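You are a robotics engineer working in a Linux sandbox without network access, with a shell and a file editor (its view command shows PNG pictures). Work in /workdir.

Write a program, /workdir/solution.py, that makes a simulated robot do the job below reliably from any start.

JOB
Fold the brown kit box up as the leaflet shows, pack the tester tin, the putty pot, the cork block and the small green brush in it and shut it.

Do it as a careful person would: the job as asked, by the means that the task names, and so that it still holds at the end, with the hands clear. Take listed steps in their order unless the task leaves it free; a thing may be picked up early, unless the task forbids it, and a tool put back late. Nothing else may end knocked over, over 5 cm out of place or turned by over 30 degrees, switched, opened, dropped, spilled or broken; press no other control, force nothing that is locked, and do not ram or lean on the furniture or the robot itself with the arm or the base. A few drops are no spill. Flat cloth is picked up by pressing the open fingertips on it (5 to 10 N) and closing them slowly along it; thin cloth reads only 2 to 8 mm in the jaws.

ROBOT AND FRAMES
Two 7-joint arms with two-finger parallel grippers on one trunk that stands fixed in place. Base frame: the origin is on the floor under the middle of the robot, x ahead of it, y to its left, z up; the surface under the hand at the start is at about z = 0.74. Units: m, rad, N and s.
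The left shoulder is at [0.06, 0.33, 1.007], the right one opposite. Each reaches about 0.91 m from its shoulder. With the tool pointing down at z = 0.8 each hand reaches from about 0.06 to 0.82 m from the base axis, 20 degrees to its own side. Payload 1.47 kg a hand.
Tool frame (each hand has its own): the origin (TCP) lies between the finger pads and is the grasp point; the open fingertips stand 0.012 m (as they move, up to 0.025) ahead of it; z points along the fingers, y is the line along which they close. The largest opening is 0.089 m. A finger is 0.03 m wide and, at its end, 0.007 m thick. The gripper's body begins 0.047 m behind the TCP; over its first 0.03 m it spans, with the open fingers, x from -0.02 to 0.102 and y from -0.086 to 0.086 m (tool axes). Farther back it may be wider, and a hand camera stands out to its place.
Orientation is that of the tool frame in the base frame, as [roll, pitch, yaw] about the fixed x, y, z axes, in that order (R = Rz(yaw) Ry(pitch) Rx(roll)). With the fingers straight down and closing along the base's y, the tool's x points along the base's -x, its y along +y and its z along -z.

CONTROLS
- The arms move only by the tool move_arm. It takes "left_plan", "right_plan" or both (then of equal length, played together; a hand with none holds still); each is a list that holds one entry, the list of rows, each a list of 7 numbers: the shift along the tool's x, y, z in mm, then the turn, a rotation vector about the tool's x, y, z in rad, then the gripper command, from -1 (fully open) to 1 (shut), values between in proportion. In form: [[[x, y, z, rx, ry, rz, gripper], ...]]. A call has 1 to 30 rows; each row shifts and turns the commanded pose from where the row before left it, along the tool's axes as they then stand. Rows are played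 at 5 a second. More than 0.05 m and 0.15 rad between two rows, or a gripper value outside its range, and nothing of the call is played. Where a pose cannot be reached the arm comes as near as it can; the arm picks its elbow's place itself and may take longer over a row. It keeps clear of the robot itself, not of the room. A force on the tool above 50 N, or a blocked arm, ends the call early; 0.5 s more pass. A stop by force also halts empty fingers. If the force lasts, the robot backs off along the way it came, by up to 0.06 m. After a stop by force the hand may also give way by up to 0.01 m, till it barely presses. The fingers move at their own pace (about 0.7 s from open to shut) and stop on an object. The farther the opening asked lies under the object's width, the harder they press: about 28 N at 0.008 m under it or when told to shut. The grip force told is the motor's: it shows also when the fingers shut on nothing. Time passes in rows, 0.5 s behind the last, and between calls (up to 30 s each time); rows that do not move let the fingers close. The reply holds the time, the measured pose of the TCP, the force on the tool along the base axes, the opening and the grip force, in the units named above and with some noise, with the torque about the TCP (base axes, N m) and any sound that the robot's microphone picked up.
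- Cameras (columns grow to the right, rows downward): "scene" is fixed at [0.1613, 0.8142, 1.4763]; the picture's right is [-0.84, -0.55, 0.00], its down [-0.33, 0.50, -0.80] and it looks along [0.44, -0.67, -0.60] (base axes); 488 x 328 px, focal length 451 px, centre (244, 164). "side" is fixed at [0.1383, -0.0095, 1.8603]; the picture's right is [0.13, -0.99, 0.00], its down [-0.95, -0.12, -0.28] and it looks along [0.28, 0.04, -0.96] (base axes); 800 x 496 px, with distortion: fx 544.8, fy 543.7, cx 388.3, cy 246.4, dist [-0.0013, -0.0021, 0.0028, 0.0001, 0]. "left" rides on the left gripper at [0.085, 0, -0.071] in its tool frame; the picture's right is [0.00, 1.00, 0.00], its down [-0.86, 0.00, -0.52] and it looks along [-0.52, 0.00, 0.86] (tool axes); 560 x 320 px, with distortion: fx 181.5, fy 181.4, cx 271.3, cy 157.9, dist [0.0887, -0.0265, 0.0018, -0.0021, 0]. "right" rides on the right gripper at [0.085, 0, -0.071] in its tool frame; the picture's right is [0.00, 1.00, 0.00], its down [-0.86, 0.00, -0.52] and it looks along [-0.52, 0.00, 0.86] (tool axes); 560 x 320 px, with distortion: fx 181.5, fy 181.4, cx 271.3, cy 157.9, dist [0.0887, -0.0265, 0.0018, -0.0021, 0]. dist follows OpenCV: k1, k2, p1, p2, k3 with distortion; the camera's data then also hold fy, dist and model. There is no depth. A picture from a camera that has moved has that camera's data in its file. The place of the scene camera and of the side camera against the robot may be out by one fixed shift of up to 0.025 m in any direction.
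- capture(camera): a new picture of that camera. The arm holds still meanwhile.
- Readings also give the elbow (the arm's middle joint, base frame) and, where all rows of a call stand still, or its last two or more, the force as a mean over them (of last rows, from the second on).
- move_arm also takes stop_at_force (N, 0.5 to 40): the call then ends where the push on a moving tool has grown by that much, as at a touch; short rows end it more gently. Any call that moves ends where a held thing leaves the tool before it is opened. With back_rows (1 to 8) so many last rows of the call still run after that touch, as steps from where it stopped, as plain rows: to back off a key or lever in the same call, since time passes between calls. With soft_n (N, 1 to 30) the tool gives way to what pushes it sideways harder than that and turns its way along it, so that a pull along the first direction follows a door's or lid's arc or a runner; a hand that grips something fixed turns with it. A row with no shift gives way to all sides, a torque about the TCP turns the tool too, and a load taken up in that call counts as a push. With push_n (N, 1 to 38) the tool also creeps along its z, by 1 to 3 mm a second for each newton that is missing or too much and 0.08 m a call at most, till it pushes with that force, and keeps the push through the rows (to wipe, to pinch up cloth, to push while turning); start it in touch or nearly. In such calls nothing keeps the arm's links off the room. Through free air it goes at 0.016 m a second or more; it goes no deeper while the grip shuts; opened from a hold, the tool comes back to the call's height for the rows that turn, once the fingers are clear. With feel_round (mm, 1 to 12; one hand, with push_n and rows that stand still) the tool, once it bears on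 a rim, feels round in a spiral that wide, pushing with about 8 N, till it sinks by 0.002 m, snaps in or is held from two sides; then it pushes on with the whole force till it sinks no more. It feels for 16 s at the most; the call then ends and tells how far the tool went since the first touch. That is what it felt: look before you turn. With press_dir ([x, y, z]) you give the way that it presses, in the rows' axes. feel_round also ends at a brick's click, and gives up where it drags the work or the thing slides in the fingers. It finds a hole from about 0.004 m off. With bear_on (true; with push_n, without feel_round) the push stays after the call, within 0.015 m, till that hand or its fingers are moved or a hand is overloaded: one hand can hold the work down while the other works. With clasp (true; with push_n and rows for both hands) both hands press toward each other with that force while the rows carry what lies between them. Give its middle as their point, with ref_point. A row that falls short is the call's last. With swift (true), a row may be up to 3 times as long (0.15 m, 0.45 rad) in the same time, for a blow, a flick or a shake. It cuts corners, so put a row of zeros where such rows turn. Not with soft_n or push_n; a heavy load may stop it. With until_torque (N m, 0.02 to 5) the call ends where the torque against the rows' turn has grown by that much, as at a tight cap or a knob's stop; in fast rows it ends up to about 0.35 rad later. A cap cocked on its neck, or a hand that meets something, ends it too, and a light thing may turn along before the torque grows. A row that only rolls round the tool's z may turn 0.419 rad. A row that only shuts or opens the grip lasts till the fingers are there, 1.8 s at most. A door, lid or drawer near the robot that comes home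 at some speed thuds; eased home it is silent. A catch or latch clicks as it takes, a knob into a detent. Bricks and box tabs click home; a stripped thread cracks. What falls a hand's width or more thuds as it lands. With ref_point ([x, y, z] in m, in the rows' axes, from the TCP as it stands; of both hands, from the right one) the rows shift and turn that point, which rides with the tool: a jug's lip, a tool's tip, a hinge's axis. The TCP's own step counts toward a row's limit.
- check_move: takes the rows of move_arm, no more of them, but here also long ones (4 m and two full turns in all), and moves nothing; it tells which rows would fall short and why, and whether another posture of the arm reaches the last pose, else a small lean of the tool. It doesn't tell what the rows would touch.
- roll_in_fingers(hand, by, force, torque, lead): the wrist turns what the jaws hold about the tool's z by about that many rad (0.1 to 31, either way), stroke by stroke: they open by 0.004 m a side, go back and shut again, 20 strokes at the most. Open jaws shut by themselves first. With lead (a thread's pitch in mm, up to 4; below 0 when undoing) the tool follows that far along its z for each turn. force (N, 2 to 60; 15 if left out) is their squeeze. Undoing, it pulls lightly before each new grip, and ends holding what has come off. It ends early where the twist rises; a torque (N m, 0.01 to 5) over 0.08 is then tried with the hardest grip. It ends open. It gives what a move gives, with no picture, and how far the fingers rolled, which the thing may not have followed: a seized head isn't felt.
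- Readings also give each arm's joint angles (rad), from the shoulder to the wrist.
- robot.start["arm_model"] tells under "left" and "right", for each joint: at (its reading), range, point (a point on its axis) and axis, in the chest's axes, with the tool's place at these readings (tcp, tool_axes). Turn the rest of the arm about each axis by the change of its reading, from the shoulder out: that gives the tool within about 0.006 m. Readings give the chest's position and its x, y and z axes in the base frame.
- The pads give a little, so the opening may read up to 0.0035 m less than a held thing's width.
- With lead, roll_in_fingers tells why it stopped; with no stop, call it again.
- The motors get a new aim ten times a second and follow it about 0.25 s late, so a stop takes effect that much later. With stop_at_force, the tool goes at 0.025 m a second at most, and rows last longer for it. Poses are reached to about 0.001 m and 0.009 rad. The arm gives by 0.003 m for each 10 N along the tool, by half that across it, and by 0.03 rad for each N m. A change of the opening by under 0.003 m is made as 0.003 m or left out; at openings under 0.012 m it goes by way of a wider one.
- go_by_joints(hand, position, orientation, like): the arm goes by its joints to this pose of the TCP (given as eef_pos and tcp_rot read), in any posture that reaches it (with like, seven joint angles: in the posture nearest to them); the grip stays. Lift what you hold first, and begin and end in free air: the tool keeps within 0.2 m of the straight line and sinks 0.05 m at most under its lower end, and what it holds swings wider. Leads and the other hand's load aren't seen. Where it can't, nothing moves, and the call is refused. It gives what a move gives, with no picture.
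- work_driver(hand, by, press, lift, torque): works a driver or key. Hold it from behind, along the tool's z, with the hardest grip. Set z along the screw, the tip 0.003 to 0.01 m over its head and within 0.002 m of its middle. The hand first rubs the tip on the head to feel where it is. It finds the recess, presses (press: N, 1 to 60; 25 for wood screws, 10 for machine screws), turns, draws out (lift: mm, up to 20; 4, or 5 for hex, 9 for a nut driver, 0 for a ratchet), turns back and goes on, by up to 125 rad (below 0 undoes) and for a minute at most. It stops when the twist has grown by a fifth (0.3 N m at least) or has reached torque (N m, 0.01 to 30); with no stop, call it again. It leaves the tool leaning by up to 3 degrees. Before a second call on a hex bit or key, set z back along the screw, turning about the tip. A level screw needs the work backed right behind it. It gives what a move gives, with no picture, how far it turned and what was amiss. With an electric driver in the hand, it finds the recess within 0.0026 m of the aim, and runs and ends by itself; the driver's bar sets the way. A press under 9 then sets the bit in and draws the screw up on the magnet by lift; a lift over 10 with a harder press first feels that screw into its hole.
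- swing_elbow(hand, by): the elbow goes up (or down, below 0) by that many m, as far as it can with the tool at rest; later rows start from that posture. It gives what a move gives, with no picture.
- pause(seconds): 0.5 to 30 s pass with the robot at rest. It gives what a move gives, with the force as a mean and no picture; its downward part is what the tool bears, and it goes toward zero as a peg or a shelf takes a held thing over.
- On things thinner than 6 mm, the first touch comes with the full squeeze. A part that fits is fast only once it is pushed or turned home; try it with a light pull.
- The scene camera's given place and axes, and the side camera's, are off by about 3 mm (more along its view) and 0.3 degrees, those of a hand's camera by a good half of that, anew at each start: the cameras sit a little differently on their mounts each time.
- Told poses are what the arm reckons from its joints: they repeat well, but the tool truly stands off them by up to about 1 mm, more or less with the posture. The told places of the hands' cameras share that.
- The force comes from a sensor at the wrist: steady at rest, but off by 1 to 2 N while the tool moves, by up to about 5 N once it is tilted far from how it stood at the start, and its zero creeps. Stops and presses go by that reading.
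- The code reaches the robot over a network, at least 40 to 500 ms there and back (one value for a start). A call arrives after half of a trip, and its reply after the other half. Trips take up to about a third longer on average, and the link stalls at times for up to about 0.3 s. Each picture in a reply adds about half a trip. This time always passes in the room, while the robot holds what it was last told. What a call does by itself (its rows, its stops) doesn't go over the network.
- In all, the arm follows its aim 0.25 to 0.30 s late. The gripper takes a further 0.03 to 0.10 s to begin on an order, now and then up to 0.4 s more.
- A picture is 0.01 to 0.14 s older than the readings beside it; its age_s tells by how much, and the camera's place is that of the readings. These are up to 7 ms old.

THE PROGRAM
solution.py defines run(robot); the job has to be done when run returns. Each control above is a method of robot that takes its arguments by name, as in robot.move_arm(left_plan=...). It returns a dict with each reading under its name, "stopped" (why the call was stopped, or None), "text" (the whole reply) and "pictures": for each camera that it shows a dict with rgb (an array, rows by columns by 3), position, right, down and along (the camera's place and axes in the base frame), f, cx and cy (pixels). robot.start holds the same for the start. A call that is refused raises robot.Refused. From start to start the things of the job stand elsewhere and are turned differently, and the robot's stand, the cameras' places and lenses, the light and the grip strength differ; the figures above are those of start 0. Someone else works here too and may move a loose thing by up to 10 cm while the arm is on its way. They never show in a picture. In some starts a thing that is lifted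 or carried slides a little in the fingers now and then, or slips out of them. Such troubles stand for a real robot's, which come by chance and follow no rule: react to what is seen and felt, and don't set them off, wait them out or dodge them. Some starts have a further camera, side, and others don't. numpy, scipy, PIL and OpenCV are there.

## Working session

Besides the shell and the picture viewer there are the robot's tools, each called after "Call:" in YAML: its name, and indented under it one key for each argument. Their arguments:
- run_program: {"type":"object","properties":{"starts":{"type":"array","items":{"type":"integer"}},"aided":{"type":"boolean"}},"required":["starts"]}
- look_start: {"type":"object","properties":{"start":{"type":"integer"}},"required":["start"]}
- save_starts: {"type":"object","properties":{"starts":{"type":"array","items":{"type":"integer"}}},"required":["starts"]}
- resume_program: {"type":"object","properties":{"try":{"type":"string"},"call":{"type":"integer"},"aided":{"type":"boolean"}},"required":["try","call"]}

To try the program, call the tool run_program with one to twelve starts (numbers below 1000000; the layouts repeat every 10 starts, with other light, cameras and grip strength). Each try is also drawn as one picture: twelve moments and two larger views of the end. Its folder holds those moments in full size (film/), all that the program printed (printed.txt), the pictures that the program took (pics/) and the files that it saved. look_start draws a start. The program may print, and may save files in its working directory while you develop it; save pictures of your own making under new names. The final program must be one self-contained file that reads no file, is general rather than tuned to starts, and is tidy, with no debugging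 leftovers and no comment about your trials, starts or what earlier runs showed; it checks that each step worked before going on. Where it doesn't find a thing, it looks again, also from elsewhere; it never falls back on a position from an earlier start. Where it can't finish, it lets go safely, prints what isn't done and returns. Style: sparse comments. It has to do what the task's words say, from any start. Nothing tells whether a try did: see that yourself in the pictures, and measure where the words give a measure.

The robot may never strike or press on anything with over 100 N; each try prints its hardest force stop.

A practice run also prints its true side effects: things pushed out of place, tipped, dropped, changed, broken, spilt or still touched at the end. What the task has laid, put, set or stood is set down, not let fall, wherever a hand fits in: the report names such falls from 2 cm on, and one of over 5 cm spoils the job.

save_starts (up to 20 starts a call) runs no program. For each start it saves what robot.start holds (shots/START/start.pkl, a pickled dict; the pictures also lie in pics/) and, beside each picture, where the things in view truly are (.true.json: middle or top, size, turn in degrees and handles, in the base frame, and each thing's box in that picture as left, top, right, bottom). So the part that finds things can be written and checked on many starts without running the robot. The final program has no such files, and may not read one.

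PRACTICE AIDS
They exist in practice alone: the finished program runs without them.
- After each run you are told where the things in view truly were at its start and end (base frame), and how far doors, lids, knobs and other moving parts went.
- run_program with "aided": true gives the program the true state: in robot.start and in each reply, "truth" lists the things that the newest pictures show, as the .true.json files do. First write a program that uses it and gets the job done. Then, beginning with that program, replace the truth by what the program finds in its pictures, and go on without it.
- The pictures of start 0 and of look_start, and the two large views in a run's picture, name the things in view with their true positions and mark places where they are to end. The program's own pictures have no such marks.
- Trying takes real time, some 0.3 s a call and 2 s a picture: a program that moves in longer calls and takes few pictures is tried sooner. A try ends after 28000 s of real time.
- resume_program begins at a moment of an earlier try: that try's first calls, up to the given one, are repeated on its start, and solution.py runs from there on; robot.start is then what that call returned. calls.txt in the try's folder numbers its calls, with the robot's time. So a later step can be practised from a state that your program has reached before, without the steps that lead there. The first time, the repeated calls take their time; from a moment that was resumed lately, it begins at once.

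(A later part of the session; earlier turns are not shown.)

```bash
cd /workdir && cat src/b_model.py src/c_see.py src/z_aid.py
```

```text
# The box. Panel: parent, a point of its crease, the way from the crease to its free end, its flat outline.

CARD = 2.8


def mirrored(half):
    return half + [(x, -y) for x, y in half[::-1]]


def box_panels():
    panels = {
        'floor': (None, None, None, mirrored([(-76.5, 106.5), (76.5, 106.5)])),
        'front wall': ('floor', (-76.5, 0), (-1, 0), mirrored([(-125.6, 107), (-76.5, 107)])),
        'wall top': ('front wall', (-125.6, 0), (-1, 0), mirrored([(-132.3, 105), (-125.6, 105)])),
        'inner wall': ('wall top', (-132.3, 0), (-1, 0), mirrored([(-180, 100.5), (-132.3, 103)])),
        'back wall': ('floor', (76.5, 0), (1, 0), mirrored([(76.5, 107), (125.5, 107)])),
        'lid': ('back wall', (125.5, 0), (1, 0), mirrored([(125.5, 102), (268.5, 102)])),
        'flap': ('lid', (268.5, 0), (1, 0), mirrored([(268.5, 96), (309, 86)])),
    }
    for h, s in SIGN.items():
        for name, parent, crease, out, outline in (
                ('side', 'floor', (0, 106.5), (0, 1), [(-73.2, 106.5), (-73.2, 155.5), (73.2, 155.5), (73.2, 106.5)]),
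                ('front ear', h + ' side', (-73.2, 0), (-1, 0),
                 [(-73.2, 109), (-131.7, 111), (-131.7, 143), (-120, 154.5), (-73.2, 154.5)]),
                ('back ear', h + ' side', (73.2, 0), (1, 0), [(73.2, 109), (128, 111), (128, 154), (73.2, 154.5)]),
                ('wing', 'lid', (0, 102), (0, 1),
                 [(133, 102), (142, 123), (158, 137), (178, 143.5), (246, 143.5), (262, 125), (262, 102)])):
            panels[f'{h} {name}'] = (parent, (crease[0], s * crease[1]), (out[0], s * out[1]),
                                     [(x, s * y) for x, y in outline])
    return panels


PANELS = box_panels()


def placements(angles):
    """Rotation and shift that take each panel from the flat sheet to where it is folded."""
    placed = {'floor': (np.eye(3), np.zeros(3))}
    for name, (parent, crease, out, _) in list(PANELS.items())[1:]:
        Q, c = rot(np.cross([*out, 0], UP), angles[name]), A([*crease, CARD / 2])
        R, t = placed[parent]
        placed[name] = (R @ Q, R @ (c - Q @ c) + t)
    return placed


def along_outline(corners, step):
    corners = A(corners, float)
    return np.vstack([a + np.outer(span(0, 1, step / max(norm(b - a), 1e-6)), b - a)
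                      for a, b in zip(corners, np.roll(corners, -1, 0))])


def box_points(angles):
    return np.vstack([np.insert(along_outline(PANELS[name][3], 12), 2, CARD / 2, 1) @ R.T + t
                      for name, (R, t) in placements(angles).items()])


# The things: length, width, height, the width and the place along it where it is gripped.

THINGS = {'tester tin': (54, 54, 23, 54, 0), 'putty pot': (49, 49, 22, 49, 0),
          'cork block': (69, 43, 20, 43, 0), 'small green brush': (126, 25, 16, 18, -14)}


def is_round(name):
    return THINGS[name][0] == THINGS[name][1]


def thing_outline(name, place):
    length, width, height = THINGS[name][:3]
    if is_round(name):
        outline = ray(np.arange(0, 360, 20)).T * width / 2
    else:
        outline = along_outline(mirrored([(-length / 2, width / 2), (length / 2, width / 2)]), 10)
    return place.world(np.insert(outline, 2, height, 1))


def gaps(poses, points, patch):
    """For each pose (x, y, yaw) of the box, how far the nearest point is from a patch (x0, x1, y0, y1) of it."""
    if not len(points):
        return np.full(len(poses), 1e3)
    dx, dy = points[:, 0] - poses[:, :1], points[:, 1] - poses[:, 1:2]
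    c, s = ray(poses[:, 2:])
    x, y = c * dx + s * dy, c * dy - s * dx
    beyond_x = np.maximum(patch[0] - x, x - patch[1])
    beyond_y = np.maximum(min(patch[2:]) - y, y - max(patch[2:]))
    outside = np.hypot(np.maximum(beyond_x, 0), np.maximum(beyond_y, 0))
    return (outside + np.minimum(np.maximum(beyond_x, beyond_y), 0)).min(1)


# Seeing

class View:
    """A hand camera's picture, with colour maps that tell the things from the table."""

    def __init__(self, picture, hands):
        self.origin = A(picture['position']) * 1000
        self.axes = A([picture['right'], picture['down'], picture['along']])
        self.focal = A([picture['f'], picture.get('fy', picture['f'])])
        self.centre = A([picture['cx'], picture['cy']])
        self.dist = A(picture.get('dist', np.zeros(5)), float)
        self.hands = hands
        rgb = cv2.GaussianBlur(np.float32(picture['rgb']), (0, 0), 0.8)
        level = np.median(rgb[..., 1])
        r, g, b = np.moveaxis(np.log(rgb + 0.12 * level), -1, 0)
        self.light, self.yellow, self.green, self.pale = (
            m - np.median(m) for m in (g, g - b - 0.4 * (r - g), g - r, b - r))

    def pixels(self, points):
        q = (points - self.origin) @ self.axes.T
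        x, y = np.moveaxis(q[..., :2] / np.maximum(q[..., 2:], 1), -1, 0)
        k1, k2, p1, p2, k3 = self.dist
        r2 = x * x + y * y
        k = np.where(r2 < 3.2, 1 + r2 * (k1 + r2 * (k2 + r2 * k3)), 1e3)
        return np.stack([x * k + 2 * p1 * x * y + p2 * (r2 + 2 * x * x),
                         y * k + 2 * p2 * x * y + p1 * (r2 + 2 * y * y)], -1) * self.focal + self.centre

    def sample(self, image, points):
        """The image's values where the points show; nan outside the picture."""
        uv = np.float32(self.pixels(points)).reshape(-1, points.shape[-2], 2)
        return cv2.remap(image, uv, None, cv2.INTER_LINEAR, borderValue=np.nan).reshape(points.shape[:-1])


def table_grid(xs, ys, z=0):
    return np.stack(np.meshgrid(xs, ys, [TABLE + z], indexing='ij'), -1)[:, :, 0]


def find_leaflet(views):
    """Points of the table that the leaflet stands on or hides."""
    grid = table_grid(np.arange(450, 900, 15), np.arange(-600, 601, 15))
    covered = np.zeros(grid.shape[:2], bool)
    for view in views:
        paper = np.uint8((view.pale > 0.18) & (view.light > 0.25))
        paper = cv2.morphologyEx(paper, cv2.MORPH_OPEN, np.ones((3, 3)))
        paper = cv2.morphologyEx(paper, cv2.MORPH_CLOSE, np.ones((5, 5)))
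        _, labels, stats, _ = cv2.connectedComponentsWithStats(paper)
        big = np.float32((stats[:, cv2.CC_STAT_AREA] > 1500)[labels] & (labels > 0))
        covered |= view.sample(big, grid) > 0.5
    covered = np.maximum.accumulate(covered)
    return grid[covered & ~ndimage.binary_erosion(covered)]

np.set_printoptions(precision=1, suppress=True, linewidth=200)
import sys, pickle, traceback
_LOG = open('log.txt', 'w')
def print(*a):
    _LOG.write(' '.join(str(x) for x in a) + '\n'); _LOG.flush()
TRUE = {'right lid wing': 'right wing', 'left lid wing': 'left wing', 'lid flap': 'flap'}
SEEN, SHOWN, CALLS, JOB = {}, {}, [0], []
def short(n): return ''.join(w[0] for w in n.split()) if ' ' in n else n
def absorb(reply):
    for t in reply.get('truth', []):
        n = t['name'].replace('brown kit box ', '')
        SEEN[TRUE.get(n, n)] = t
def true_frame(n):
    t = SEEN[n]
    return Frame(t['centre'][0] * 1000, t['centre'][1] * 1000, wrap(t['yaw'] + (90 if n == 'brown kit box' else 0)))
def note(tag, hands):
    J = JOB[0]; H, B = J.H, J.B or Frame(0, 0, 0)
    out = '#%d %.0f %s' % (CALLS[0], H.read['t'], tag)
    for h in hands:
        p, R = H.pose(h)
        q = H.read[h + '_joint angles']
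        out += ' %s%s F%s' % (h[0].upper(), np.round(B.local(p + R[:, 2] * tip_depth(H.width(h))), 1).tolist(), np.round(B.R.T @ H.force(h), 1).tolist())
        if H.width(h) > 1: out += ' w%.0f' % H.width(h)
        if max(abs(q[0]), abs(q[2]), abs(q[4]), abs(q[6])) > 2.95 or abs(q[1]) > 1.9 or q[3] < 0.5: out += ' q%s' % np.round(q, 1).tolist()
    for n, t in sorted(SEEN.items()):
        if 'now' in t and abs(t['now'] - SHOWN.get(n, 0)) > 1.5:
            SHOWN[n] = t['now']
            out += ' %s=%.0f' % (short(n), t['now'])
    if 'brown kit box' in SEEN and J.B:
        F = true_frame('brown kit box')
        if F.distance(B) > 2.5: out += ' box(%.0f,%.0f,%.0f)' % (*B.local(F.o)[:2], F.yaw - B.yaw)
    extra = [l[:150] for l in H.reply['text'].split('\n') if not l.startswith(('t:', 'left_', 'right_', 'left joints', 'right joints', 'chest', 'stopped'))]
    print(out.replace(', ', ','), *extra, H.reply['stopped'] or '')
_confirm = Hands.confirm
def confirm(self, moved):
    f = sys._getframe(2)
    note(f.f_code.co_name, [h for h in HANDS if h in moved])
    _confirm(self, moved)
Hands.confirm = confirm

class Tape:
    def __init__(s, robot):
        s.robot, s.Refused, s.items, s.old, s.start = robot, robot.Refused, [], [], robot.start
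        if RESUME:
            import glob
            s.start, s.old = pickle.load(open(glob.glob('/workdir/runs/%s/tape.pkl' % RESUME[0])[0], 'rb'))[:2]
            s.old = s.old[:RESUME[1]]
        absorb(s.start)
    def __getattr__(s, name):
        def call(**kw):
            n = len(s.items)
            if n < len(s.old):
                nm, k, reply = s.old[n]
                same = nm == name and k.keys() == kw.keys() and all(
                    (isinstance(k[a], str) and k[a] == kw[a]) or (np.shape(k[a]) == np.shape(kw[a]) and not isinstance(k[a], str) and np.allclose(k[a], kw[a], atol=0.02)) for a in k)
                if not same:
                    print('TAPE MISMATCH at call', n + 1, nm, name)
                    if nm != name: raise SystemExit
                kw = k
            else:
                reply = getattr(s.robot, name)(**kw)
            s.items.append((name, kw, reply))
            CALLS[0] = n + 1
            absorb(reply)
            return reply
        return call
    def save(s):
        pickle.dump((dict(s.start), [(a, b, dict(c)) for a, b, c in s.items], LOOKS), open('tape.pkl', 'wb'))

LOOKS = []
class Aided(Job):
    def truth(self, panels=()):
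        self.B = true_frame('brown kit box')
        for n in panels:
            if n in SEEN: self.angles[n] = SEEN[n]['now']
        for n in THINGS:
            if n in SEEN: self.things[n] = true_frame(n)
    def survey(self):
        for h in HANDS: self.H.unwind(h, A([380, SIGN[h] * 190, 1000.]))
        self.leaflet = find_leaflet([self.H.look(h) for h in HANDS])
        self.truth()
        note('survey', HANDS)
    def locate(self, panels=(), thing=None):
        before = (self.B.pose.copy(), dict(self.angles), {n: p.pose.copy() for n, p in self.things.items()})
        for h in HANDS: self.H.look(h)
        self.truth(panels)
        LOOKS.append((CALLS[0], list(panels), thing, before, {n: dict(t) for n, t in SEEN.items()}))
        print('  look', np.round(self.B.pose), {short(n): round(self.angles[n]) for n in panels}, *([thing, self.B.local(self.things[thing].o)[:2], wrap(self.things[thing].yaw - self.B.yaw), SEEN[thing]['tilt']] if thing else []))
    def step(self, what, *a, **k):
        print('==', what)
        Job.step(self, what, *a, **dict(k, tries=TRIES))
TRIES = 1
def run(robot):
    T = Tape(robot)
    try:
        JOB.append(Aided(T))
        JOB[0].run()
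        print('DONE')
    except Unfinished as e:
        print('UNFINISHED', e)
    except BaseException:
        print(traceback.format_exc())
    T.save()
```

```bash
cd /workdir && sed -n 1,330p src/d_job.py
```

```text
class Crease:
    """Poses of the fingertips' leading edge in the plane across a crease: u outward from it, z up."""

    def __init__(self, foot, out, R):
        self.foot, self.out, self.R = foot, out, R

    def at(self, u, z):
        return touch(self.foot + self.out * u + UP * z, self.R, self.out)

    def arc(self, angle, radius, below=0):
        """At the rim of a panel of this radius, or that far below the rim."""
        return self.at(*(A([0, CARD / 2]) + radius * ray(angle) + CARD / 2 * ray(angle - 90)
                         - below * ray(max(angle, 90))))

    def load(self, angle, squeeze, turning):
        u, z = turning * ray(angle + 90) - squeeze * ray(angle)
        return self.out * u + UP * z

    def settle(self, tcp, radius):
        """Shifts the crease so that the hand, where it stands, is at the rim of the flat panel."""
        off = tcp - self.at(radius, 0)[0]
        self.foot = self.foot + self.out * (off @ self.out) + UP * off[2]


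class Job:
    HOVER = 115

    def __init__(self, robot):
        self.H = Hands(robot)
        self.B = None
        self.angles = dict.fromkeys(PANELS, 0.0)
        self.things = {}
        self.leaflet = np.zeros((0, 3))
        self.free = 'right'

    # Getting about

    def upright(self, h, turn, x, y, lean=0):
        """Fingers down, turned against the box as nearly as the wrist allows, leaning to the hand's own side."""
        turn = np.clip(turn + SIGN[h] * self.B.yaw, *turn_range(h, self.B.p(x, y)))
        return rot(self.B.d(-SIGN[h], 0), lean) @ facing(h, turn)

    def aside(self, h, y, opening=0):
        """Out of the other hand's way, with a good view of the box."""
        return tip(self.B.p(50, SIGN[h] * y, 170), self.upright(h, 170, 50, SIGN[h] * y), opening)

    def travel(self, goals):
        H, ways = self.H, {}
        for h, goal in goals.items():
            ways[h] = H.rise(h, min(self.HOVER, goal[0][2] - TABLE - 24))
            via = A([420, self.B.o[1] + SIGN[h] * 175, TABLE + 175])
            ways[h] += H.swing(h, (ways[h][-1][0], H.aim[h][1]), goal, via)
        H.move(ways, swift=True)

    def go_home(self, stances):
        """The joints drift as the hands go about; this brings them back to postures with room to move."""
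        self.stances = stances
        self.travel({h: home(h, turn) for h, (turn, _) in stances.items()})
        for h, stance in stances.items():
            self.H.take_posture(h, *stance)

    def hover(self, goals, panels=()):
        """Brings the hands over their work and looks; follows the box if it has moved."""
        for _ in range(4):
            before = self.B
            self.travel(goals())
            self.locate(panels)
            if before.distance(self.B) < 20:
                return
        raise Hitch('the box keeps moving')

    def step(self, what, look, done, work, tries=3):
        """Looks, and works until a look shows that it is done."""
        for n in range(tries + 1):
            try:
                look()
                if done():
                    return
                if n < tries:
                    work()
            except Hitch as hitch:
                print(f'{what}: {hitch}')
                self.back_off()
        raise Unfinished(what)

    def back_off(self):
        H = self.H
        for h in HANDS:
            try:
                if H.read[h + '_grip_force'] > 5 and H.width(h) > 1.5:
                    H.move({h: [(*H.pose(h), min(OPEN, H.width(h) + 20)), STAY, STAY]})
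                H.move({h: H.rise(h, self.HOVER)})
            except Hitch:
                pass

    def clutter(self, but=None):
        return np.vstack([np.zeros((0, 3))] + [thing_outline(n, p) for n, p in self.things.items() if n != but])

    def room(self, poses, patch, margin=25):
        return np.minimum(gaps(poses, self.clutter(), patch), gaps(poses, self.leaflet, patch) - margin)

    def standing_leaflet(self):
        return np.vstack([self.leaflet + z * A([0.3, 0, 1]) for z in range(20, 261, 30)])

    def clear_turn(self, h, x, y):
        """The camera ahead, or turned inward as far as the leaflet demands."""
        for turn in (180, 165, 150):
            pose = tip(self.B.p(x, y), self.upright(h, turn, x, y))
            if np.min(hand_gap(pose, self.standing_leaflet()), initial=99) > 25:
                return turn
        return 135

    def finger_room(self, poses, h, rim, places):
        """Room for a finger beside the rim, at each of these places along it."""
        return A([self.room(poses, (x - 19, x + 19, SIGN[h] * rim, SIGN[h] * (rim + 28)), 40) for x in places])

    def finger_place(self, h, rim, places):
        room = self.finger_room(self.B.pose[None], h, rim, places)[:, 0]
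        return places[np.argmax(np.minimum(room, 10))]

    # Folding

    def holder(self, h, x, y, turn=180, lean=25, height=0):
        """The hand that holds the card down, at a height over its spot."""
        R = self.upright(h, turn, x, SIGN[h] * y, lean)
        return tip(self.B.p(x, SIGN[h] * y, CARD) - R[:, 2] * height / cosd(lean), R)

    def hold_down(self, h, spot, force, brace=(0, 0)):
        loads = (-UP * force / 2, -UP * force, self.B.d(*brace) - UP * force)
        return ([self.holder(h, *spot, height=z) for z in (50, 15, 4)]
                + [self.H.pressing(h, self.holder(h, *spot), f) for f in loads])

    def meet_rim(self, h, C, radius, holding):
        """Slides a finger over the table against the rim of a flat panel."""
        H = self.H

        def on_table(u, push=0):
            return H.pressing(h, C.at(radius + u, 0), -C.out * push - 3 * UP)

        H.move({h: [C.at(radius + 10, z) for z in (55, 15, 4)]
                + [on_table(7), on_table(3), on_table(0, 2), on_table(0, 7), STAY], **holding})
        for more in (-2.5, -5, -7.5):
            if H.force(h) @ C.out > 3.5:
                break
            H.move({h: [on_table(more, 7), STAY]})
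        expect(H.force(h) @ C.out > 2.5 and H.pose(h)[0][2] < C.at(0, 2.5)[0][2], 'the rim was not felt')
        C.settle(H.pose(h)[0], radius)

    def bend(self, h, name, C, radius, turning, over, seconds, holding):
        """Lifts a panel's rim by friction, gets under it and bends it so far that it springs back to its place."""
        H = self.H

        def lift(t):
            squeeze = np.interp(t, [0, 8, 30, 45], [1.8, 2.7, 2.7, 2.2])
            return H.pressing(h, C.arc(t, radius), turning * C.load(t, squeeze, np.interp(t, [0, 3, 20], [0.1, 0.3, 1])))

        def push(t):
            load = C.load(t, np.interp(t, [20, 45, 85], [1.6, 1.4, 0]), np.interp(t, [18, 35, 100], [0.3, 1, 0.8]))
            return H.pressing(h, C.arc(t, radius, 8), turning * load)

        start = self.angles[name] - 8
        if start < 12:
            self.meet_rim(h, C, radius, holding)
            H.move({h: [lift(t) for t in (0, 2, 5, 9, 15, 23, 33, 45)]})
            expect(H.force(h) @ C.out > 2.5, 'the rim slipped')
            ways, start = [C.arc(30, radius), C.arc(20, radius + 5), C.arc(18, radius + 5, 8)], 18
        else:
            outside = C.arc(start, radius + 6, 8)
            H.move({h: [(outside[0] + UP * 50, *outside[1:]), outside], **holding})
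            ways = []
        angles = [t for t in (19, 24, 32, 44, 58) if t > start] + list(span(58, over, 15))
        H.move({h: ways + [C.arc(start, radius + 1, 8)] + [push(t) for t in angles if t > start]})
        if seconds:
            H.wait(seconds)
        H.move({h: [C.arc(t, radius, 8) for t in span(over, 0.55 * over, 18)] + [C.arc(0.48 * over, radius + 14)]})

    def fold_panel(self, h, name, crease, spot, radius, turning, over, seconds, least, force):
        """crease() gives the place on the crease where the finger works; spot() is the holder's."""
        o, out = OTHER[h], A(PANELS[name][2])

        def across():
            rim = A(crease()) + (radius + 16) * out
            turn = 270 if out[0] else self.clear_turn(h, *rim)
            return Crease(self.B.p(*crease()), self.B.d(*out), self.upright(h, turn, *rim))

        def goals():
            return {h: across().at(radius + 10, self.HOVER), o: self.holder(o, *spot(), height=self.HOVER)}

        def work():
            more = 8 if self.angles[name] > 0.8 * least else 0
            holding = {o: self.hold_down(o, spot(), force, 1.3 * turning * out)}
            self.bend(h, name, across(), radius, turning, min(over + more, 166), seconds and seconds + more, holding)
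            self.angles[name] = least + 6

        self.step(f'folding the {name}', lambda: self.hover(goals, [name]), lambda: self.angles[name] > least, work)

    def fold_side(self, h):
        def x():
            return self.finger_place(h, 156, (0, 15, -15, 30, -30, 45, -45))

        self.fold_panel(h, h + ' side', lambda: (x(), SIGN[h] * 106.5), lambda: (x(), 25),
                        radius=49, turning=3.9, over=157, seconds=2, least=79, force=28)

    def fold_wing(self, h):
        def x():
            return self.finger_place(h, 144, (200, 212, 190, 224, 234))

        self.fold_panel(h, h + ' wing', lambda: (x(), SIGN[h] * 102), lambda: (x() - 5, 22),
                        radius=41.5, turning=3.9, over=160, seconds=2, least=82, force=28)

    def fold_flap(self, h):
        self.fold_panel(h, 'flap', lambda: (268.5, SIGN[h] * 12), lambda: (175, 22, 165, 22),
                        radius=40.5, turning=6.2, over=106, seconds=0, least=40, force=32)

    def fold_ears(self, h):
        s, o, spot = SIGN[h], OTHER[h], (30, 22)
        ears = {1: h + ' back ear', -1: h + ' front ear'}
        turn = self.clear_turn(h, 115, s * 142)

        def beside(x, y, z=28):
            return tip(self.B.p(x, s * y, z), self.upright(h, turn, 0, s * 130))

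        def on_ear(end, t, gap=0):
            along, normal = A([end * cosd(t), -s * sind(t)]), A([end * sind(t), s * cosd(t)])
            point = A([end * 73.2, s * 109]) + 44 * along + (CARD / 2 + gap) * normal
            return touch(self.B.p(*point, 20), beside(0, 0)[1], self.B.d(*normal))

        def goals():
            return {h: beside(20, 142, self.HOVER), o: self.holder(o, *spot, height=self.HOVER)}

        def work():
            self.H.move({h: [beside(20, 142, z) for z in (75, 45, 28)], o: self.hold_down(o, spot, 22)})
            for end, name in ears.items():
                if self.angles[name] < 72:
                    ways = [beside(end * 112, 142)] + [on_ear(end, t) for t in (0, 15, 35, 55, 75, 90, 105, 125, 145, 165)]
                    ways += [on_ear(end, t) for t in (145, 125, 105)] + [on_ear(end, 86, 6), beside(end * 100, 142)]
                    self.H.move({h: ways})
                    self.angles[name] = 85
            self.H.move({h: [beside(-45, y) for y in (142, 122, 113, 113, 138)]})

        self.step(f'folding the {h} ears', lambda: self.hover(goals, [h + ' side', *ears.values()]),
                  lambda: min(self.angles[n] for n in ears.values()) > 72, work)

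    def astride(self, h, x, y, z, opening):
        """The fingers on both sides of the front wall."""
        R = self.upright(h, 270, x, SIGN[h] * y, 15)
        return tip(self.B.p(x, SIGN[h] * (y + 0.27 * (z - 20)), z), R, opening)

    def fold_front(self, h):
        s, o, spot = SIGN[h], OTHER[h], (32, 22)
        walls = ('front wall', 'wall top', 'inner wall')

        def across(x):
            return Crease(self.B.p(x, s * 20), self.B.d(-1, 0), self.upright(h, 270, -190, s * 20))

        def goals():
            x = -129 if self.angles['front wall'] < 80 else -60
            return {h: across(x).at(61, self.HOVER), o: self.holder(o, *spot, height=self.HOVER)}

        def work():
            holding = {o: self.hold_down(o, spot, 30, (-7, 0))}
            self.lift_front(h, across(-129), holding)
            self.roll_front(h, across(-76.5))
            self.lock_front(h, across(-76.5).R)
            self.angles.update(dict.fromkeys(walls, 90.0))

        self.step('rolling the front wall into its slots', lambda: self.hover(goals, walls),
                  lambda: min(self.angles[n] for n in walls) > 75, work)

    def lift_front(self, h, C, holding):
        H = self.H
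        self.meet_rim(h, C, 51, holding)
        loads = {t: C.load(t, np.interp(t, [0, 8, 40, 65], [9, 14, 14, 12]), np.interp(t, [0, 3, 30], [0.5, 1.5, 5.3]))
                 for t in (0, 2, 5, 9, 15, 22, 30, 40, 50, 62)}
        H.move({h: [H.pressing(h, C.arc(t, 51), load) for t, load in loads.items()]})
        expect(H.force(h) @ C.out > 2.5, 'the rim slipped')
        H.move({h: [C.arc(50, 48), C.arc(36, 51), C.arc(28, 62), C.at(62, 20), C.at(60, 5)]})

    def roll_front(self, h, C):
        """Pushes the inner wall's end up and over, so that the three creases bend in turn."""
        H = self.H

        def on_inner(wall, top, inner, force=0, below=12):
            total = wall + top + inner
            u, z = (A([0, CARD / 2]) + 49.1 * ray(wall) + 6.7 * ray(wall + top) + 47.7 * ray(total)
                    + CARD / 2 * ray(total - 90) - below * ray(max(total, 90)))
            return H.pressing(h, C.at(u - 12 * np.clip((total - 172) / 30, 0, 1), max(z, 3)), C.load(total, 0, force))

        H.move({h: [on_inner(*k) for k in (
            (0, 7, 5), (0, 14, 11), (4, 22, 16), (10, 30, 20), (20, 36, 22), (32, 38, 22), (45, 38, 20),
            (57, 36, 20, 3), (69, 36, 20, 3), (80, 36, 20, 3), (88, 40, 20, 3))]})
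        expect(H.force(h) @ C.out > 1.2, 'the wall did not come up')
        H.move({h: [on_inner(*k, below=10) for k in (
            (89, 52, 20, 6), (89, 68, 21, 6), (89, 82, 22, 7), (89, 90, 28, 7), (89, 90, 38, 7), (89, 90, 48, 7))]})

    def lock_front(self, h, R):
        """The other hand pinches the two walls together, then this one presses the tabs home."""
        H, B, s, o = self.H, self.B, SIGN[h], OTHER[h]

        def pinch(x, z, opening):
            return self.astride(o, x, 68, z, opening)

        def on_top(z):
            return tip(B.p(-72, s * 20, z), R)

        halfway = tip(B.p(0, -s * 110, 110), self.upright(o, 225, 0, -s * 110, 20))
        H.move({o: H.rise(o, 55) + [halfway, pinch(-58.5, 100, 66)]}, swift=True)
        H.move({o: [pinch(-58.5, z, 66) for z in (60, 26, 26, 10)] + [pinch(-58.5, 10, 48), STAY, STAY]})
        H.move({o: [pinch(-62.5, 10, 36), pinch(-66.5, 10, 24), STAY]})
        H.move({o: [pinch(-68.5, 10, 0), pinch(-71.5, 10, 0), STAY]})
        expect(5 < H.width(o) < 15, 'the two walls did not come together')
        H.move({o: [pinch(-73, 10, 0), STAY], h: H.rise(h, 72) + [on_top(66)]})
        H.move({o: [pinch(-73, 10, 16), STAY]})
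        for force in (8, 28):
            H.move({h: [H.pressing(h, on_top(52), -UP * force), STAY]})
        H.move({h: [on_top(53), on_top(70)], o: [STAY, pinch(-73, 10, 26), pinch(-73, 70, 26)]})

    # Sliding the box to where the arms can work on it

    def candidates(self, xs, patches):
        """Places for the box, and a cost for getting there past the things on the table."""
        x0, y0, yaw0 = self.B.pose
        turns = np.linspace(yaw0, SIGN[self.free] * 2, 7)
        grid = np.meshgrid(xs, y0 + np.arange(-150, 151, 10), turns)
        poses = np.column_stack([g.ravel() for g in grid])
        cost = 0.15 * abs(poses[:, 1] - SIGN[self.free] * 40) + 2 * abs(poses[:, 2] - turns[-1])
        for patch in patches:
            enough = min(12, self.room(self.B.pose[None], patch)[0])
```

```bash
cd /workdir && sed -n 330,570p src/d_job.py
```

```text
            enough = min(12, self.room(self.B.pose[None], patch)[0])
            for k in (0.2, 0.4, 0.6, 0.8, 1):
                cost += 20 * np.maximum(0, enough - self.room(self.B.pose + k * (poses - self.B.pose), patch))
        return poses, cost

    def place_for_lid(self):
        poses, cost = self.candidates(np.arange(340, 451, 10), [(-78, 130, -110, 110), (130, 309, -144, 144)])
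        s = SIGN[self.free]
        rim = poses[:, :2] + 325 * ray(poses[:, 2]).T
        cost += 5 * np.maximum(0, norm(rim - A([60, s * 318])) - 685) + 1.5 * abs(poses[:, 0] - 395)
        for h in HANDS:
            cost += 10 * np.maximum(0, 10 - self.finger_room(poses, h, 144, (190, 212, 234)).max(0))
        return Frame(*poses[np.argmin(cost)])

    def place_for_packing(self):
        poses, cost = self.candidates(np.arange(440, 491, 10), [(-78, 300, -112, 112)])
        cost += abs(poses[:, 0] - 467) + np.maximum(0, 50 - self.room(poses, (-78, 260, -110, 110)))
        return Frame(*poses[np.argmin(cost)])

    def slide(self, choose):
        H = self.H
        h = 'right' if self.B.yaw > 0 else 'left'
        o = OTHER[h]
        goal = []

        def goals():
            return {h: self.astride(h, -73.2, 55, self.HOVER, 34), o: self.aside(o, 130)}

        def work():
            B = self.B
            goal[:] = [choose()]
            H.move({h: [self.astride(h, -73.2, 55, z, 34) for z in (75, 50, 22)] + [(None, None, 0), STAY, STAY]})
            expect(5 < H.width(h) < 15, 'the wall is not between the fingers')
            frames = [Frame(*(B.pose + k * k * (3 - 2 * k) * (goal[0].pose - B.pose))) for k in span(0, 1, 0.125)]
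            ways = {k: [(F.world(B.local(H.aim[k][0])), F.R @ B.R.T @ H.aim[k][1], None) for F in frames] for k in HANDS}
            ways[h] += [STAY, (None, None, 30), STAY, STAY]
            H.move(ways)
            self.B = goal[0]

        self.step('sliding the box', lambda: self.hover(goals), lambda: goal and self.B.distance(goal[0]) < 20, work)

    # Raising the back wall and shutting the lid

    def raise_back(self, h):
        """Pinches the flap and carries it round the back wall's crease."""
        H, s, o, spot = self.H, SIGN[h], OTHER[h], (-25, 25, 10, 22)

        def on_flap(wall, lid, opening, away=0, z=21, pull=0):
            total = wall + lid
            x, z0 = A([76.5, CARD / 2]) + 49 * ray(wall) + (142.5 + pull) * ray(total)
            R = self.upright(h, 90, 268, s * 15, 50)
            Q = rot(self.B.d(0, -1), 0.55 * total)
            return tip(self.B.p(x, s * 15, z0) + Q @ (UP * (z - CARD / 2) - R[:, 2] * away), Q @ R, opening)

        def goals():
            above = self.aside(h, 170) if self.angles['back wall'] > 15 else on_flap(0, 0, 74, 140)
            return {h: above, o: self.holder(o, *spot, height=self.HOVER)}

        def work():
            rest = self.angles['back wall'], self.angles['lid']
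            H.move({h: [on_flap(*rest, 74, away, 16) for away in (100, 60, 20, 0, 0, 0)], o: self.hold_down(o, spot, 24)})
            H.move({h: [on_flap(*rest, opening, 0, z) for opening, z in ((55, 19), (35, 21), (15, 21), (0, 21), (0, 21))]})
            walls = [t for t in (1, 4, 10, *range(18, 91, 8)) if t > rest[0]]
            H.move({h: [on_flap(t, min(8, 0.7 * t), 0, pull=2.5) for t in walls]})
            H.wait(2)
            H.move({h: [on_flap(t, 3, 0, pull=1) for t in (84, 76, 68, 60, 52, 44)]})
            H.move({h: [on_flap(42, 2, 50, away) for away in (0, 0, 0, 35, 70)], o: H.rise(o, 75)})
            self.angles.update({'back wall': 39.0, 'lid': 2.0})

        self.step('raising the back wall', lambda: self.hover(goals, ['back wall']),
                  lambda: self.angles['back wall'] > 28, work)

    def on_wall_top(self, h, z):
        B, s = self.B, SIGN[h]
        R = rot(B.d(-s, 0), 15) @ rot(B.d(0, -1), 25) @ self.upright(h, 0, -84, s * 25)
        return tip(B.p(-84, s * 25, z - CARD), R)

    def shut(self, h):
        s, o = SIGN[h], OTHER[h]

        def goals():
            x = 60 if self.angles['lid'] > 80 else 150
            return {h: tip(self.B.p(x, s * 190, 150), self.upright(h, 180, x, s * 190, 20)), o: self.on_wall_top(o, 130)}

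        def work():
            self.swing_lid(h)
            self.tuck_flap(h)
            self.angles.update({'back wall': 89.0, 'lid': 91.0, 'flap': 87.0})
            self.H.wait(4)

        self.step('shutting the lid', lambda: self.hover(goals, ['back wall', 'lid']),
                  lambda: self.angles['back wall'] > 80 and self.angles['back wall'] + self.angles['lid'] > 174, work)

    def swing_lid(self, h):
        """One hand holds the front wall down, this one pushes the lid over from behind."""
        H, B, s, o = self.H, self.B, SIGN[h], OTHER[h]
        C = Crease(B.p(76.5, s * 40), B.d(1, 0), self.upright(h, 180, 150, s * 40, 20))

        def on_lid(wall, lid, below, force=0, gap=0):
            total = wall + lid
            u, z = (A([gap, CARD / 2]) + 49 * ray(wall) + 144.4 * ray(total) + CARD / 2 * ray(total - 90)
                    - below * ray(max(total, 90)))
            return H.pressing(h, C.at(u, z), C.load(total, 0, force))

        start = min(32, self.angles['back wall'] - 6)
        first = on_lid(start, 0, 54, gap=8)
        H.move({h: [(first[0] + B.d(0, s * 150, 70), C.R, 0), (first[0] + B.d(0, s * 90, 20), C.R, 0), first],
                o: [self.on_wall_top(o, z) for z in (95, 64, 55)]
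                + [H.pressing(o, self.on_wall_top(o, 51.5), -force * UP) for force in (10, 20)]})
        expect(H.force(o)[2] > 10, 'the front wall was not felt')
        ways = [on_lid(*k) for k in ((start, 0, 54), (38, 0, 51), (46, 2, 46), (54, 6, 40), (64, 9, 33), (74, 10, 26), (84, 10, 20))]
        H.move({h: ways + [on_lid(90, t, 22 + t / 3, 2) for t in (12, 20, 30, 38)]})
        expect(norm(H.force(h)) < 12, 'the lid is caught')
        H.move({h: [on_lid(90, t, 22 + t / 3, 2) for t in (46, 52, 58)]})
        expect(norm(H.force(h)) < 12, 'the wings are caught')

    def tuck_flap(self, h):
        """This hand backs the box up while the other bends the flap in behind the front wall."""
        H, B, s, o = self.H, self.B, SIGN[h], OTHER[h]
        front = Crease(B.p(76.5, -s * 15), B.d(-1, 0), H.aim[o][1])
        back = Crease(B.p(77.9, s * 10), B.d(1, 0), H.aim[h][1])

        def on_flap(total, flap, force=0, gap=0):
            n = ray(total + flap + 90)
            x, z = A([0, 50.4]) + 143 * ray(total) + 25 * ray(total + flap) - (3 + gap) * n
            return H.pressing(o, front.at(-x, z), B.d(force * n[0], 0, force * n[1]))

        H.move({o: H.rise(o, 0) + [front.at(185, 75), front.at(185, 125), front.at(170, 145), on_flap(148, 53, gap=18),
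                                   STAY, on_flap(148, 53, gap=5), on_flap(151, 56, 1), on_flap(153, 60, 2)]})
        H.move({h: [back.at(*k) for k in ((-70, 135), (-20, 120), (22, 85), (22, 25), (8, 20), (0, 20))]})
        for stages in (((154, 72, 3.5), (156, 85, 5), (158, 96, 6), (160, 104, 6.5)), ((164, 102, 6), (167.5, 100, 6))):
            H.move({o: [on_flap(*k) for k in stages], h: [H.pressing(h, back.at(0, 20), B.d(-k[2], 0)) for k in stages]})
        H.move({o: [front.at(*k) for k in ((143, 57), (150, 60), (160, 70), (155, 100), (115, 100))],
                h: [back.at(-1, 20), back.at(0, 20)]})
        H.move({o: [front.at(105, z) for z in (80, 68, 60, 54, 50, 50)]})
        H.wait(2)
        H.move({o: H.rise(o, 100), h: [STAY, STAY, back.at(4, 20), back.at(15, 25), back.at(25, 100)]})

    # Packing

    def spot(self, name):
        """Where a thing is to lie in the box, and the hand's turn that puts it there."""
        s = SIGN[self.tin_hand]
        return {'tester tin': (-6, s * 64, 90), 'putty pot': (-6, -s * 66, 90),
                'cork block': (-17, -s * 2, 180), 'small green brush': (47, 0, 90)}[name]

    def packed(self, name):
        x, y, _ = self.B.local(thing_outline(name, self.things[name])).T
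        return x.min() > -61 and x.max() < 72 and abs(y).max() < 98

    def grasp(self, h, name):
        """The grip on a thing that keeps the hand best clear of everything else."""
        _, _, height, width, along = THINGS[name]
        place = self.things[name]
        point = place.p(along, 0, max(2.5, height - 14) + (CARD if self.packed(name) else 0))
        low, high = turn_range(h, point)
        if is_round(name):
            turns = np.arange(low + 20, 240, 15)
        else:
            turns = (SIGN[h] * place.yaw - low) % 180 + low + A([0, 180])
            turns = turns[turns < high]
        obstacles = np.vstack([self.clutter(name), self.B.world(box_points(self.angles)), self.standing_leaflet()])
        grips = []
        for turn in turns:
            for spare in (26, 17):
                grip = (*tip(point, facing(h, turn), width)[:2], width + spare)
                crowding = np.maximum(0, 12 - np.sort(hand_gap(grip, obstacles))[:5]).sum()
                grips.append((crowding + 0.04 * abs(turn - 120) - 0.2 * spare, grip))
        return min(grips, key=lambda g: g[0])[1]

    def pack(self, name):
        H, width = self.H, THINGS[name][3]
        chosen = {}

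        def look():
            for _ in range(4):
                before = self.things[name]
                y = self.B.local(before.o)[1]
                h = chosen['hand'] if chosen and abs(y) < 110 else 'left' if y > 0 else 'right'
                p, R, w = H.aim[h] if chosen.get('laid') else self.grasp(h, name)
                self.travel({h: (A([p[0], p[1], TABLE + 135]), R, OPEN), OTHER[h]: self.aside(OTHER[h], 210, OPEN)})
                chosen.update(hand=h, laid=False)
                self.locate(thing=name)
                if norm(before.o - self.things[name].o) < 25:
                    return
            raise Hitch('it keeps moving')

        def work():
            h = chosen['hand']
            p, R, w = self.grasp(h, name)
            H.move({h: H.swing(h, H.aim[h], (p + 75 * UP, R, w)) + [(p + 30 * UP, R, w), (p, R, w)]})
            H.move({h: [(p, R, width + 8), (p, R, width - 7), STAY, STAY]})
            expect(self.holds(h, name), 'the grip missed')
            self.carry(h, name, p)
            chosen['laid'] = True

        self.step(f'packing the {name}', look, lambda: self.packed(name), work, tries=4)

    def holds(self, h, name):
        return abs(self.H.width(h) - THINGS[name][3] + 1) < 5 and self.H.read[h + '_grip_force'] > 5

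    def carry(self, h, name, start):
        H, B = self.H, self.B
        x, y, turn = self.spot(name)
        R = self.upright(h, turn, x, y)
        held = H.aim[h][1].T @ (start - self.things[name].o)
        low = B.p(x, y, 0 if self.packed(name) else CARD) + R @ held + 0.3 * UP
        up = (start + 68 * UP, H.aim[h][1], None)
        H.move({h: [(start + 20 * UP, None, None), up]})
        expect(self.holds(h, name), 'it slipped out')
        beside = (B.p(min(x, 0), SIGN[h] * 170, up[0][2] - TABLE), R, None)
        H.move({h: H.swing(h, up, beside) + [(low + 66 * UP, R, None)]})
        expect(self.holds(h, name), 'it slipped out')
        H.move({h: [(low + z * UP, R, None) for z in (40, 15, 4, 0)] + [STAY]})
        H.move({h: [(None, None, H.width(h) + 11), STAY, STAY, (low + 30 * UP, R, None), (low + 70 * UP, R, None)]})
        self.things[name] = Frame(*B.p(x, y)[:2], self.things[name].yaw + heading(R[:, 0]) - heading(up[1][:, 0]))

    def run(self):
        self.survey()
        first = 'left' if self.B.yaw > 0 else 'right'
        second = OTHER[first]
        self.fold_side(first)
        self.fold_side(second)
        self.fold_ears(second)
        self.fold_ears(first)
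        self.fold_front(first)
        self.slide(self.place_for_lid)
        self.fold_flap(self.free)
        self.fold_wing(self.free)
        self.fold_wing(OTHER[self.free])
        self.slide(self.place_for_packing)
        self.raise_back(self.free)
        self.tin_hand = 'left' if self.B.local(self.things['tester tin'].o)[1] > 0 else 'right'
        for name in THINGS:
            self.pack(name)
        self.shut(self.free)
```

```bash
cd /workdir && cat dev/dry.py dev/lib.py; cat tmp/t4.py | head -60
```

```text
exec(open('/workdir/dev/lib.py').read())
import builtins
L=pickle.load(open('/workdir/tmp/layouts.pkl','rb'))
class K:
    def __init__(s,m,chest):
        s.q0=A(m['at']); s.lim=A(m['range']); s.pt=A(m['point'])+chest; s.ax=A([unit(a) for a in m['axis']]); s.tcp=A(m['tcp'])+chest
        s.R0=Rotation.from_matrix(A(m['tool_axes']).T).as_matrix()
    def fk(s,q):
        R,t=np.eye(3),np.zeros(3); pts,axes=[],[]
        for p,a,d in zip(s.pt,s.ax,q-s.q0):
            pts.append(R@p+t); axes.append(R@a); Q=turned(a*d); t=R@(p-Q@p)+t; R=R@Q
        p=R@s.tcp+t; pts,axes=A(pts),A(axes)
        return p,R@s.R0,np.vstack([np.cross(axes,p-pts).T,axes.T]),pts
    def ik(s,q,p,R,n=3):
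        for k in range(n):
            pp,RR,J,_=s.fk(q); e=np.r_[p-pp,cv2.Rodrigues(R@RR.T)[0][:,0]]
            if norm(e)<2e-4: break
            W=np.ones(7)
            for _ in range(2):
                dq=(J*W).T@np.linalg.solve((J*W)@J.T+1e-5*np.eye(6),e)
                hit=(q+dq<s.lim[:,0])|(q+dq>s.lim[:,1])
                if not hit.any(): break
                W[hit]=0
            q=np.clip(q+dq*min(1,.3/max(abs(dq).max(),1e-9)),*s.lim.T)
        return q
def shell(pose):
    p,R,w=pose; d=tip_depth(w)
    P=[(x,s*y,z) for s in(1,-1) for x0,x1,y,z in((-15,15,w/2+6,d),(-15,15,w/2+13,d-35),(-20,20,w/2+37,d-59),(-20,20,min(86,w/2+52),d-90),(60,102,25,-47),(60,102,25,-100)) for x in(x0,x1)]
    P+=[(50*cosd(a),50*sind(a),z) for a in range(0,360,45) for z in(-100,-150,-200,-250)]
    return A(P)@R.T+p
class Fake:
    Refused=RuntimeError
    def __init__(s,start):
        s.start=start; s.k={h:K(start['arm_model'][h],A(start['chest position'])) for h in HANDS}
        s.q={h:A(start[h+'_joint angles']) for h in HANDS}; s.w=dict.fromkeys(HANDS,OPEN); s.t=0; s.n=0
        s.cmd={h:s.k[h].fk(s.q[h])[:2] for h in HANDS}; s.reset()
    def reset(s): s.m=dict(j7l=0,j7r=0,err=0,hh=999,leaf=999,item=999,j6=9,j4=9,x=999,j135=0)
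    def reply(s):
        r={'t':s.t,'text':'','stopped':None}; s.n+=1
        for h in HANDS:
            p,R=s.cmd[h]
            r.update({h+'_eef_pos':p,h+'_tcp_rot':Rotation.from_matrix(R).as_euler('xyz'),h+'_wrist_force':[0,0,0],h+'_grip_width':s.w[h]/1000,h+'_grip_force':0,h+'_joint angles':s.q[h]})
        return r
    def pause(s,seconds): s.t+=seconds+.3; return s.reply()
    def go_by_joints(s,hand,position,orientation,like):
        s.cmd[hand]=(A(position),Rotation.from_euler('xyz',orientation).as_matrix())
        s.q[hand]=s.k[hand].ik(A(like),*s.cmd[hand],30); s.t+=3; return s.reply()
    def move_arm(s,left_plan=None,right_plan=None,swift=False):
        plans={h:p[0] for h,p in(('left',left_plan),('right',right_plan)) if p}
        n=len(list(plans.values())[0]); s.t+=.9+.2*n; m=s.m
        for i in range(n):
            for h,rows in plans.items():
                row=A(rows[i]); p0,R0=s.cmd[h]; s.w[h]=(1-row[6])/2*OPEN
                assert norm(row[:3])<=(150 if swift else 50) and norm(row[3:6])<=(.45 if swift else .15)
                k=max(1,int(np.ceil(max(norm(row[:3])/45,norm(row[3:6])/.19))))
                for j in range(1,k+1):
                    s.cmd[h]=(p0+R0@row[:3]/1000*j/k,R0@turned(row[3:6]*j/k)); s.q[h]=s.k[h].ik(s.q[h],*s.cmd[h],5)
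                p,R,_,pts=s.k[h].fk(s.q[h]); q=s.q[h]
                m['err']=max(m['err'],1000*norm(p-s.cmd[h][0])+200*norm(rotvec(R.T@s.cmd[h][1])))
                if abs(q[6])>abs(m['j7'+h[0]]): m['j7'+h[0]]=q[6]
                m['j6']=min(m['j6'],q[5]); m['j4']=min(m['j4'],q[3]); m['x']=min(m['x'],1000*np.hypot(*pts[5][:2])); m['j135']=max(m['j135'],abs(q[[0,2,4]]).max())
            P={h:(s.cmd[h][0]*1000,s.cmd[h][1],s.w[h]) for h in HANDS}
            m['hh']=min(m['hh'],hand_gap(P['left'],shell(P['right'])).min(),hand_gap(P['right'],shell(P['left'])).min())
            m['leaf']=min(m['leaf'],hand_gap(P['left'],s.leaf).min())
            c=s.J.clutter(s.cur)
            if len(c): m['item']=min(m['item'],*[hand_gap(P[h],c).min() for h in HANDS])
        return s.reply()
def expect(c,o): pass
class Dry(Job):
    log=[]
    def survey(self):
        for h in HANDS: self.H.unwind(h, A([380, SIGN[h] * 190, 1000.]))
        pts,T,_=L[self.lay]; self.leaflet=pts; self.B=Frame(*T['brown kit box']); self.things={n:Frame(*T[n]) for n in THINGS}
        self.H.robot.leaf=np.vstack([pts+z*A([.36,0,1]) for z in range(0,266,33)]); self.H.robot.J=self
    def locate(self,*a,**k): self.H.robot.t+=1
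    def step(self,what,*a,**k):
        F=self.H.robot; F.reset(); F.cur=what[12:] if what.startswith('packing') else None; t0=F.t
        Job.step(self,what,*a,**k); m=F.m
        flag=max(abs(m['j7l']),abs(m['j7r']))>2.85 or m['err']>2 or (m['hh']<12 and 'slots' not in what) or m['leaf']<15 or m['item']<3 or m['j135']>2.9 or m['j6']<-1.5 or m['x']<220
        self.log.append((what,dict(m),{h:F.q[h].copy() for h in HANDS}))
        if __name__=='__main__' and (flag or VERB): print('  %-22s %3.0fs j7 %5.2f %5.2f err %3.0f hh %3.0f leaf %3.0f item %3.0f j6 %.1f j4 %.1f j135 %.1f wr %.0f'%(what[-22:],F.t-t0,*[m[k] for k in 'j7l j7r err hh leaf item j6 j4 j135 x'.split()]), self.B.pose if what.startswith('slid') else '')
VERB='-v' in sys.argv
if __name__!='__main__': sys.argv=sys.argv[:1]
for lay in [int(a) for a in sys.argv[1:] if a!='-v']:
    F=Fake(L[lay][2]); J=Dry(F); J.lay=lay; print('layout',lay,L[lay][1]['brown kit box'])
    J.run(); print('  end',J.B.pose,F.q['left'],F.q['right'])
import pickle,glob,sys,os
for f in ('a_robot','b_model','c_see','d_job'): exec(compile(open('/workdir/src/%s.py'%f).read(),f,'exec'))
np.set_printoptions(precision=1,suppress=True,linewidth=190)
TRUE = {'right lid wing': 'right wing', 'left lid wing': 'left wing', 'lid flap': 'flap'}
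def load(run):
    """-> start, list of (call, camera, View, rgb, truth dict, readings)"""
    d=pickle.load(open(glob.glob('/workdir/runs/%s/tape.pkl'%run)[0],'rb')); s,it=d[:2]
    read=dict(s); seen={}; out=[]
    def absorb(r):
        for t in r.get('truth',[]):
            n=t['name'].replace('brown kit box ',''); seen[TRUE.get(n,n)]=t
    absorb(s)
    for i,(n,k,r) in enumerate(it):
        read.update(r); absorb(r)
        if n=='capture' and k['camera'] in HANDS:
            hands=[(A(read[h+'_eef_pos'])*1000,Rotation.from_euler('xyz',read[h+'_tcp_rot']).as_matrix(),read[h+'_grip_width']*1000) for h in HANDS]
            p=r['pictures'][k['camera']]
            out.append((i+1,k['camera'],View(p,hands),p['rgb'],dict(seen)))
    return s,out,(d[2] if len(d)>2 else None)
def tframe(seen,n='brown kit box'):
    t=seen[n]; return Frame(t['centre'][0]*1000,t['centre'][1]*1000,wrap(t['yaw']+(90 if n=='brown kit box' else 0)))
import sys; ARGS=sys.argv[1:]
__name__='x'
exec(open('/workdir/dev/dry.py').read())
np.set_printoptions(precision=2)
exec(open('/workdir/tmp/t3.py').read().split("F=Fake")[1].split("for turn")[0].join(["F=Fake",""]))
P={0:list(k.ik(A([.4,-.4,0,2.3,0,1.2,-2.6]),A([.38,-.19,1.]),facing('right',0),30))}
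for sw in (20,35,50,65): P[sw]=list(swivel(A([-1.8,.62,2.4,2.35,-.4,1.3,-2.35]),A([.38,-.19,1.]),facing('right',0),sw))
for sw in P: print(sw,A(P[sw]))
class F2(Fake):
    def move_arm(s,**kw):
        for h in HANDS:
            if h+'_plan' in kw:
                rows=kw[h+'_plan'][0]
                for row in rows:
                    row=A(row); p0,R0=s.cmd[h]; s.w[h]=(1-row[6])/2*OPEN
                    n=max(1,int(np.ceil(max(norm(row[:3])/45,norm(row[3:6])/.19))))
                    for j in range(1,n+1):
                        s.cmd[h]=(p0+R0@row[:3]/1000*j/n,R0@turned(row[3:6]*j/n)); q0=s.q[h]; q=s.q[h]=s.k[h].ik(q0,*s.cmd[h],4)
                        if s.on:
                            r=s.rec[h]; r[0]=max(r[0],abs(q[6])); r[1]=max(r[1],abs(q[[0,2,4]]).max()); r[2]=max(r[2],abs(q-q0).max()); r[3]=max(r[3],-q[5]) 
                if s.on: s.rec[h][4]=max(s.rec[h][4],1000*norm(s.k[h].fk(s.q[h])[0]-s.cmd[h][0]))
        return s.reply()
def G1(J,a,b): J.fold_side(a); J.fold_side(b); J.fold_ears(b); J.fold_ears(a)
def G2(J,a,b): J.fold_front(a); J.slide(J.place_for_lid)
def G3(J,a,b): J.fold_flap('right'); J.fold_wing('right'); J.fold_wing('left'); J.slide(J.place_for_packing)
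def G4(J,a,b): J.raise_back('right')
def G5(J,a,b):
    J.tin_hand='left'
    for n in THINGS: J.pack(n)
def G6(J,a,b): J.shut('right')
GS=[(G1,lambda a,b:{a:180,b:180}),(G2,lambda a,b:{a:240,b:180}),(G3,lambda a,b:{'right':240,'left':165}),(G4,lambda a,b:{'right':90,'left':20}),(G5,lambda a,b:{'right':120,'left':120}),(G6,lambda a,b:{'right':180,'left':10})]
R={}
for sw in [int(x) for x in ARGS]:
    for lay in (0,2,3,4,6,9):
        F=F2(L[lay][2]); F.on=False; J=Dry(F); J.lay=lay
        Hands.unwind=lambda *a:None
        J.survey(); a='left' if J.B.yaw>0 else 'right'; b=OTHER[a]
        for i,(G,turns) in enumerate(GS):
            F.on=False; J.go_home({h:(t,P[sw]) for h,t in turns(a,b).items()}); F.on=True; F.rec={h:[0,0,0,-9,0] for h in HANDS}
            G(J,a,b)
            for role,h in enumerate((a,b) if i<2 else ('right','left')): R.setdefault((i,role,sw),[]).append(F.rec[h])
for i in range(6):
    for role in (0,1): print('G%d'%(i+1),role,' | '.join('%d: j7 %.1f j135 %.1f dq %.1f j6 %4.1f e%-3.0f'%(int(sw),*(A(R[i,role,int(sw)]).max(0)*[1,1,1,-1,1])) for sw in ARGS))
```

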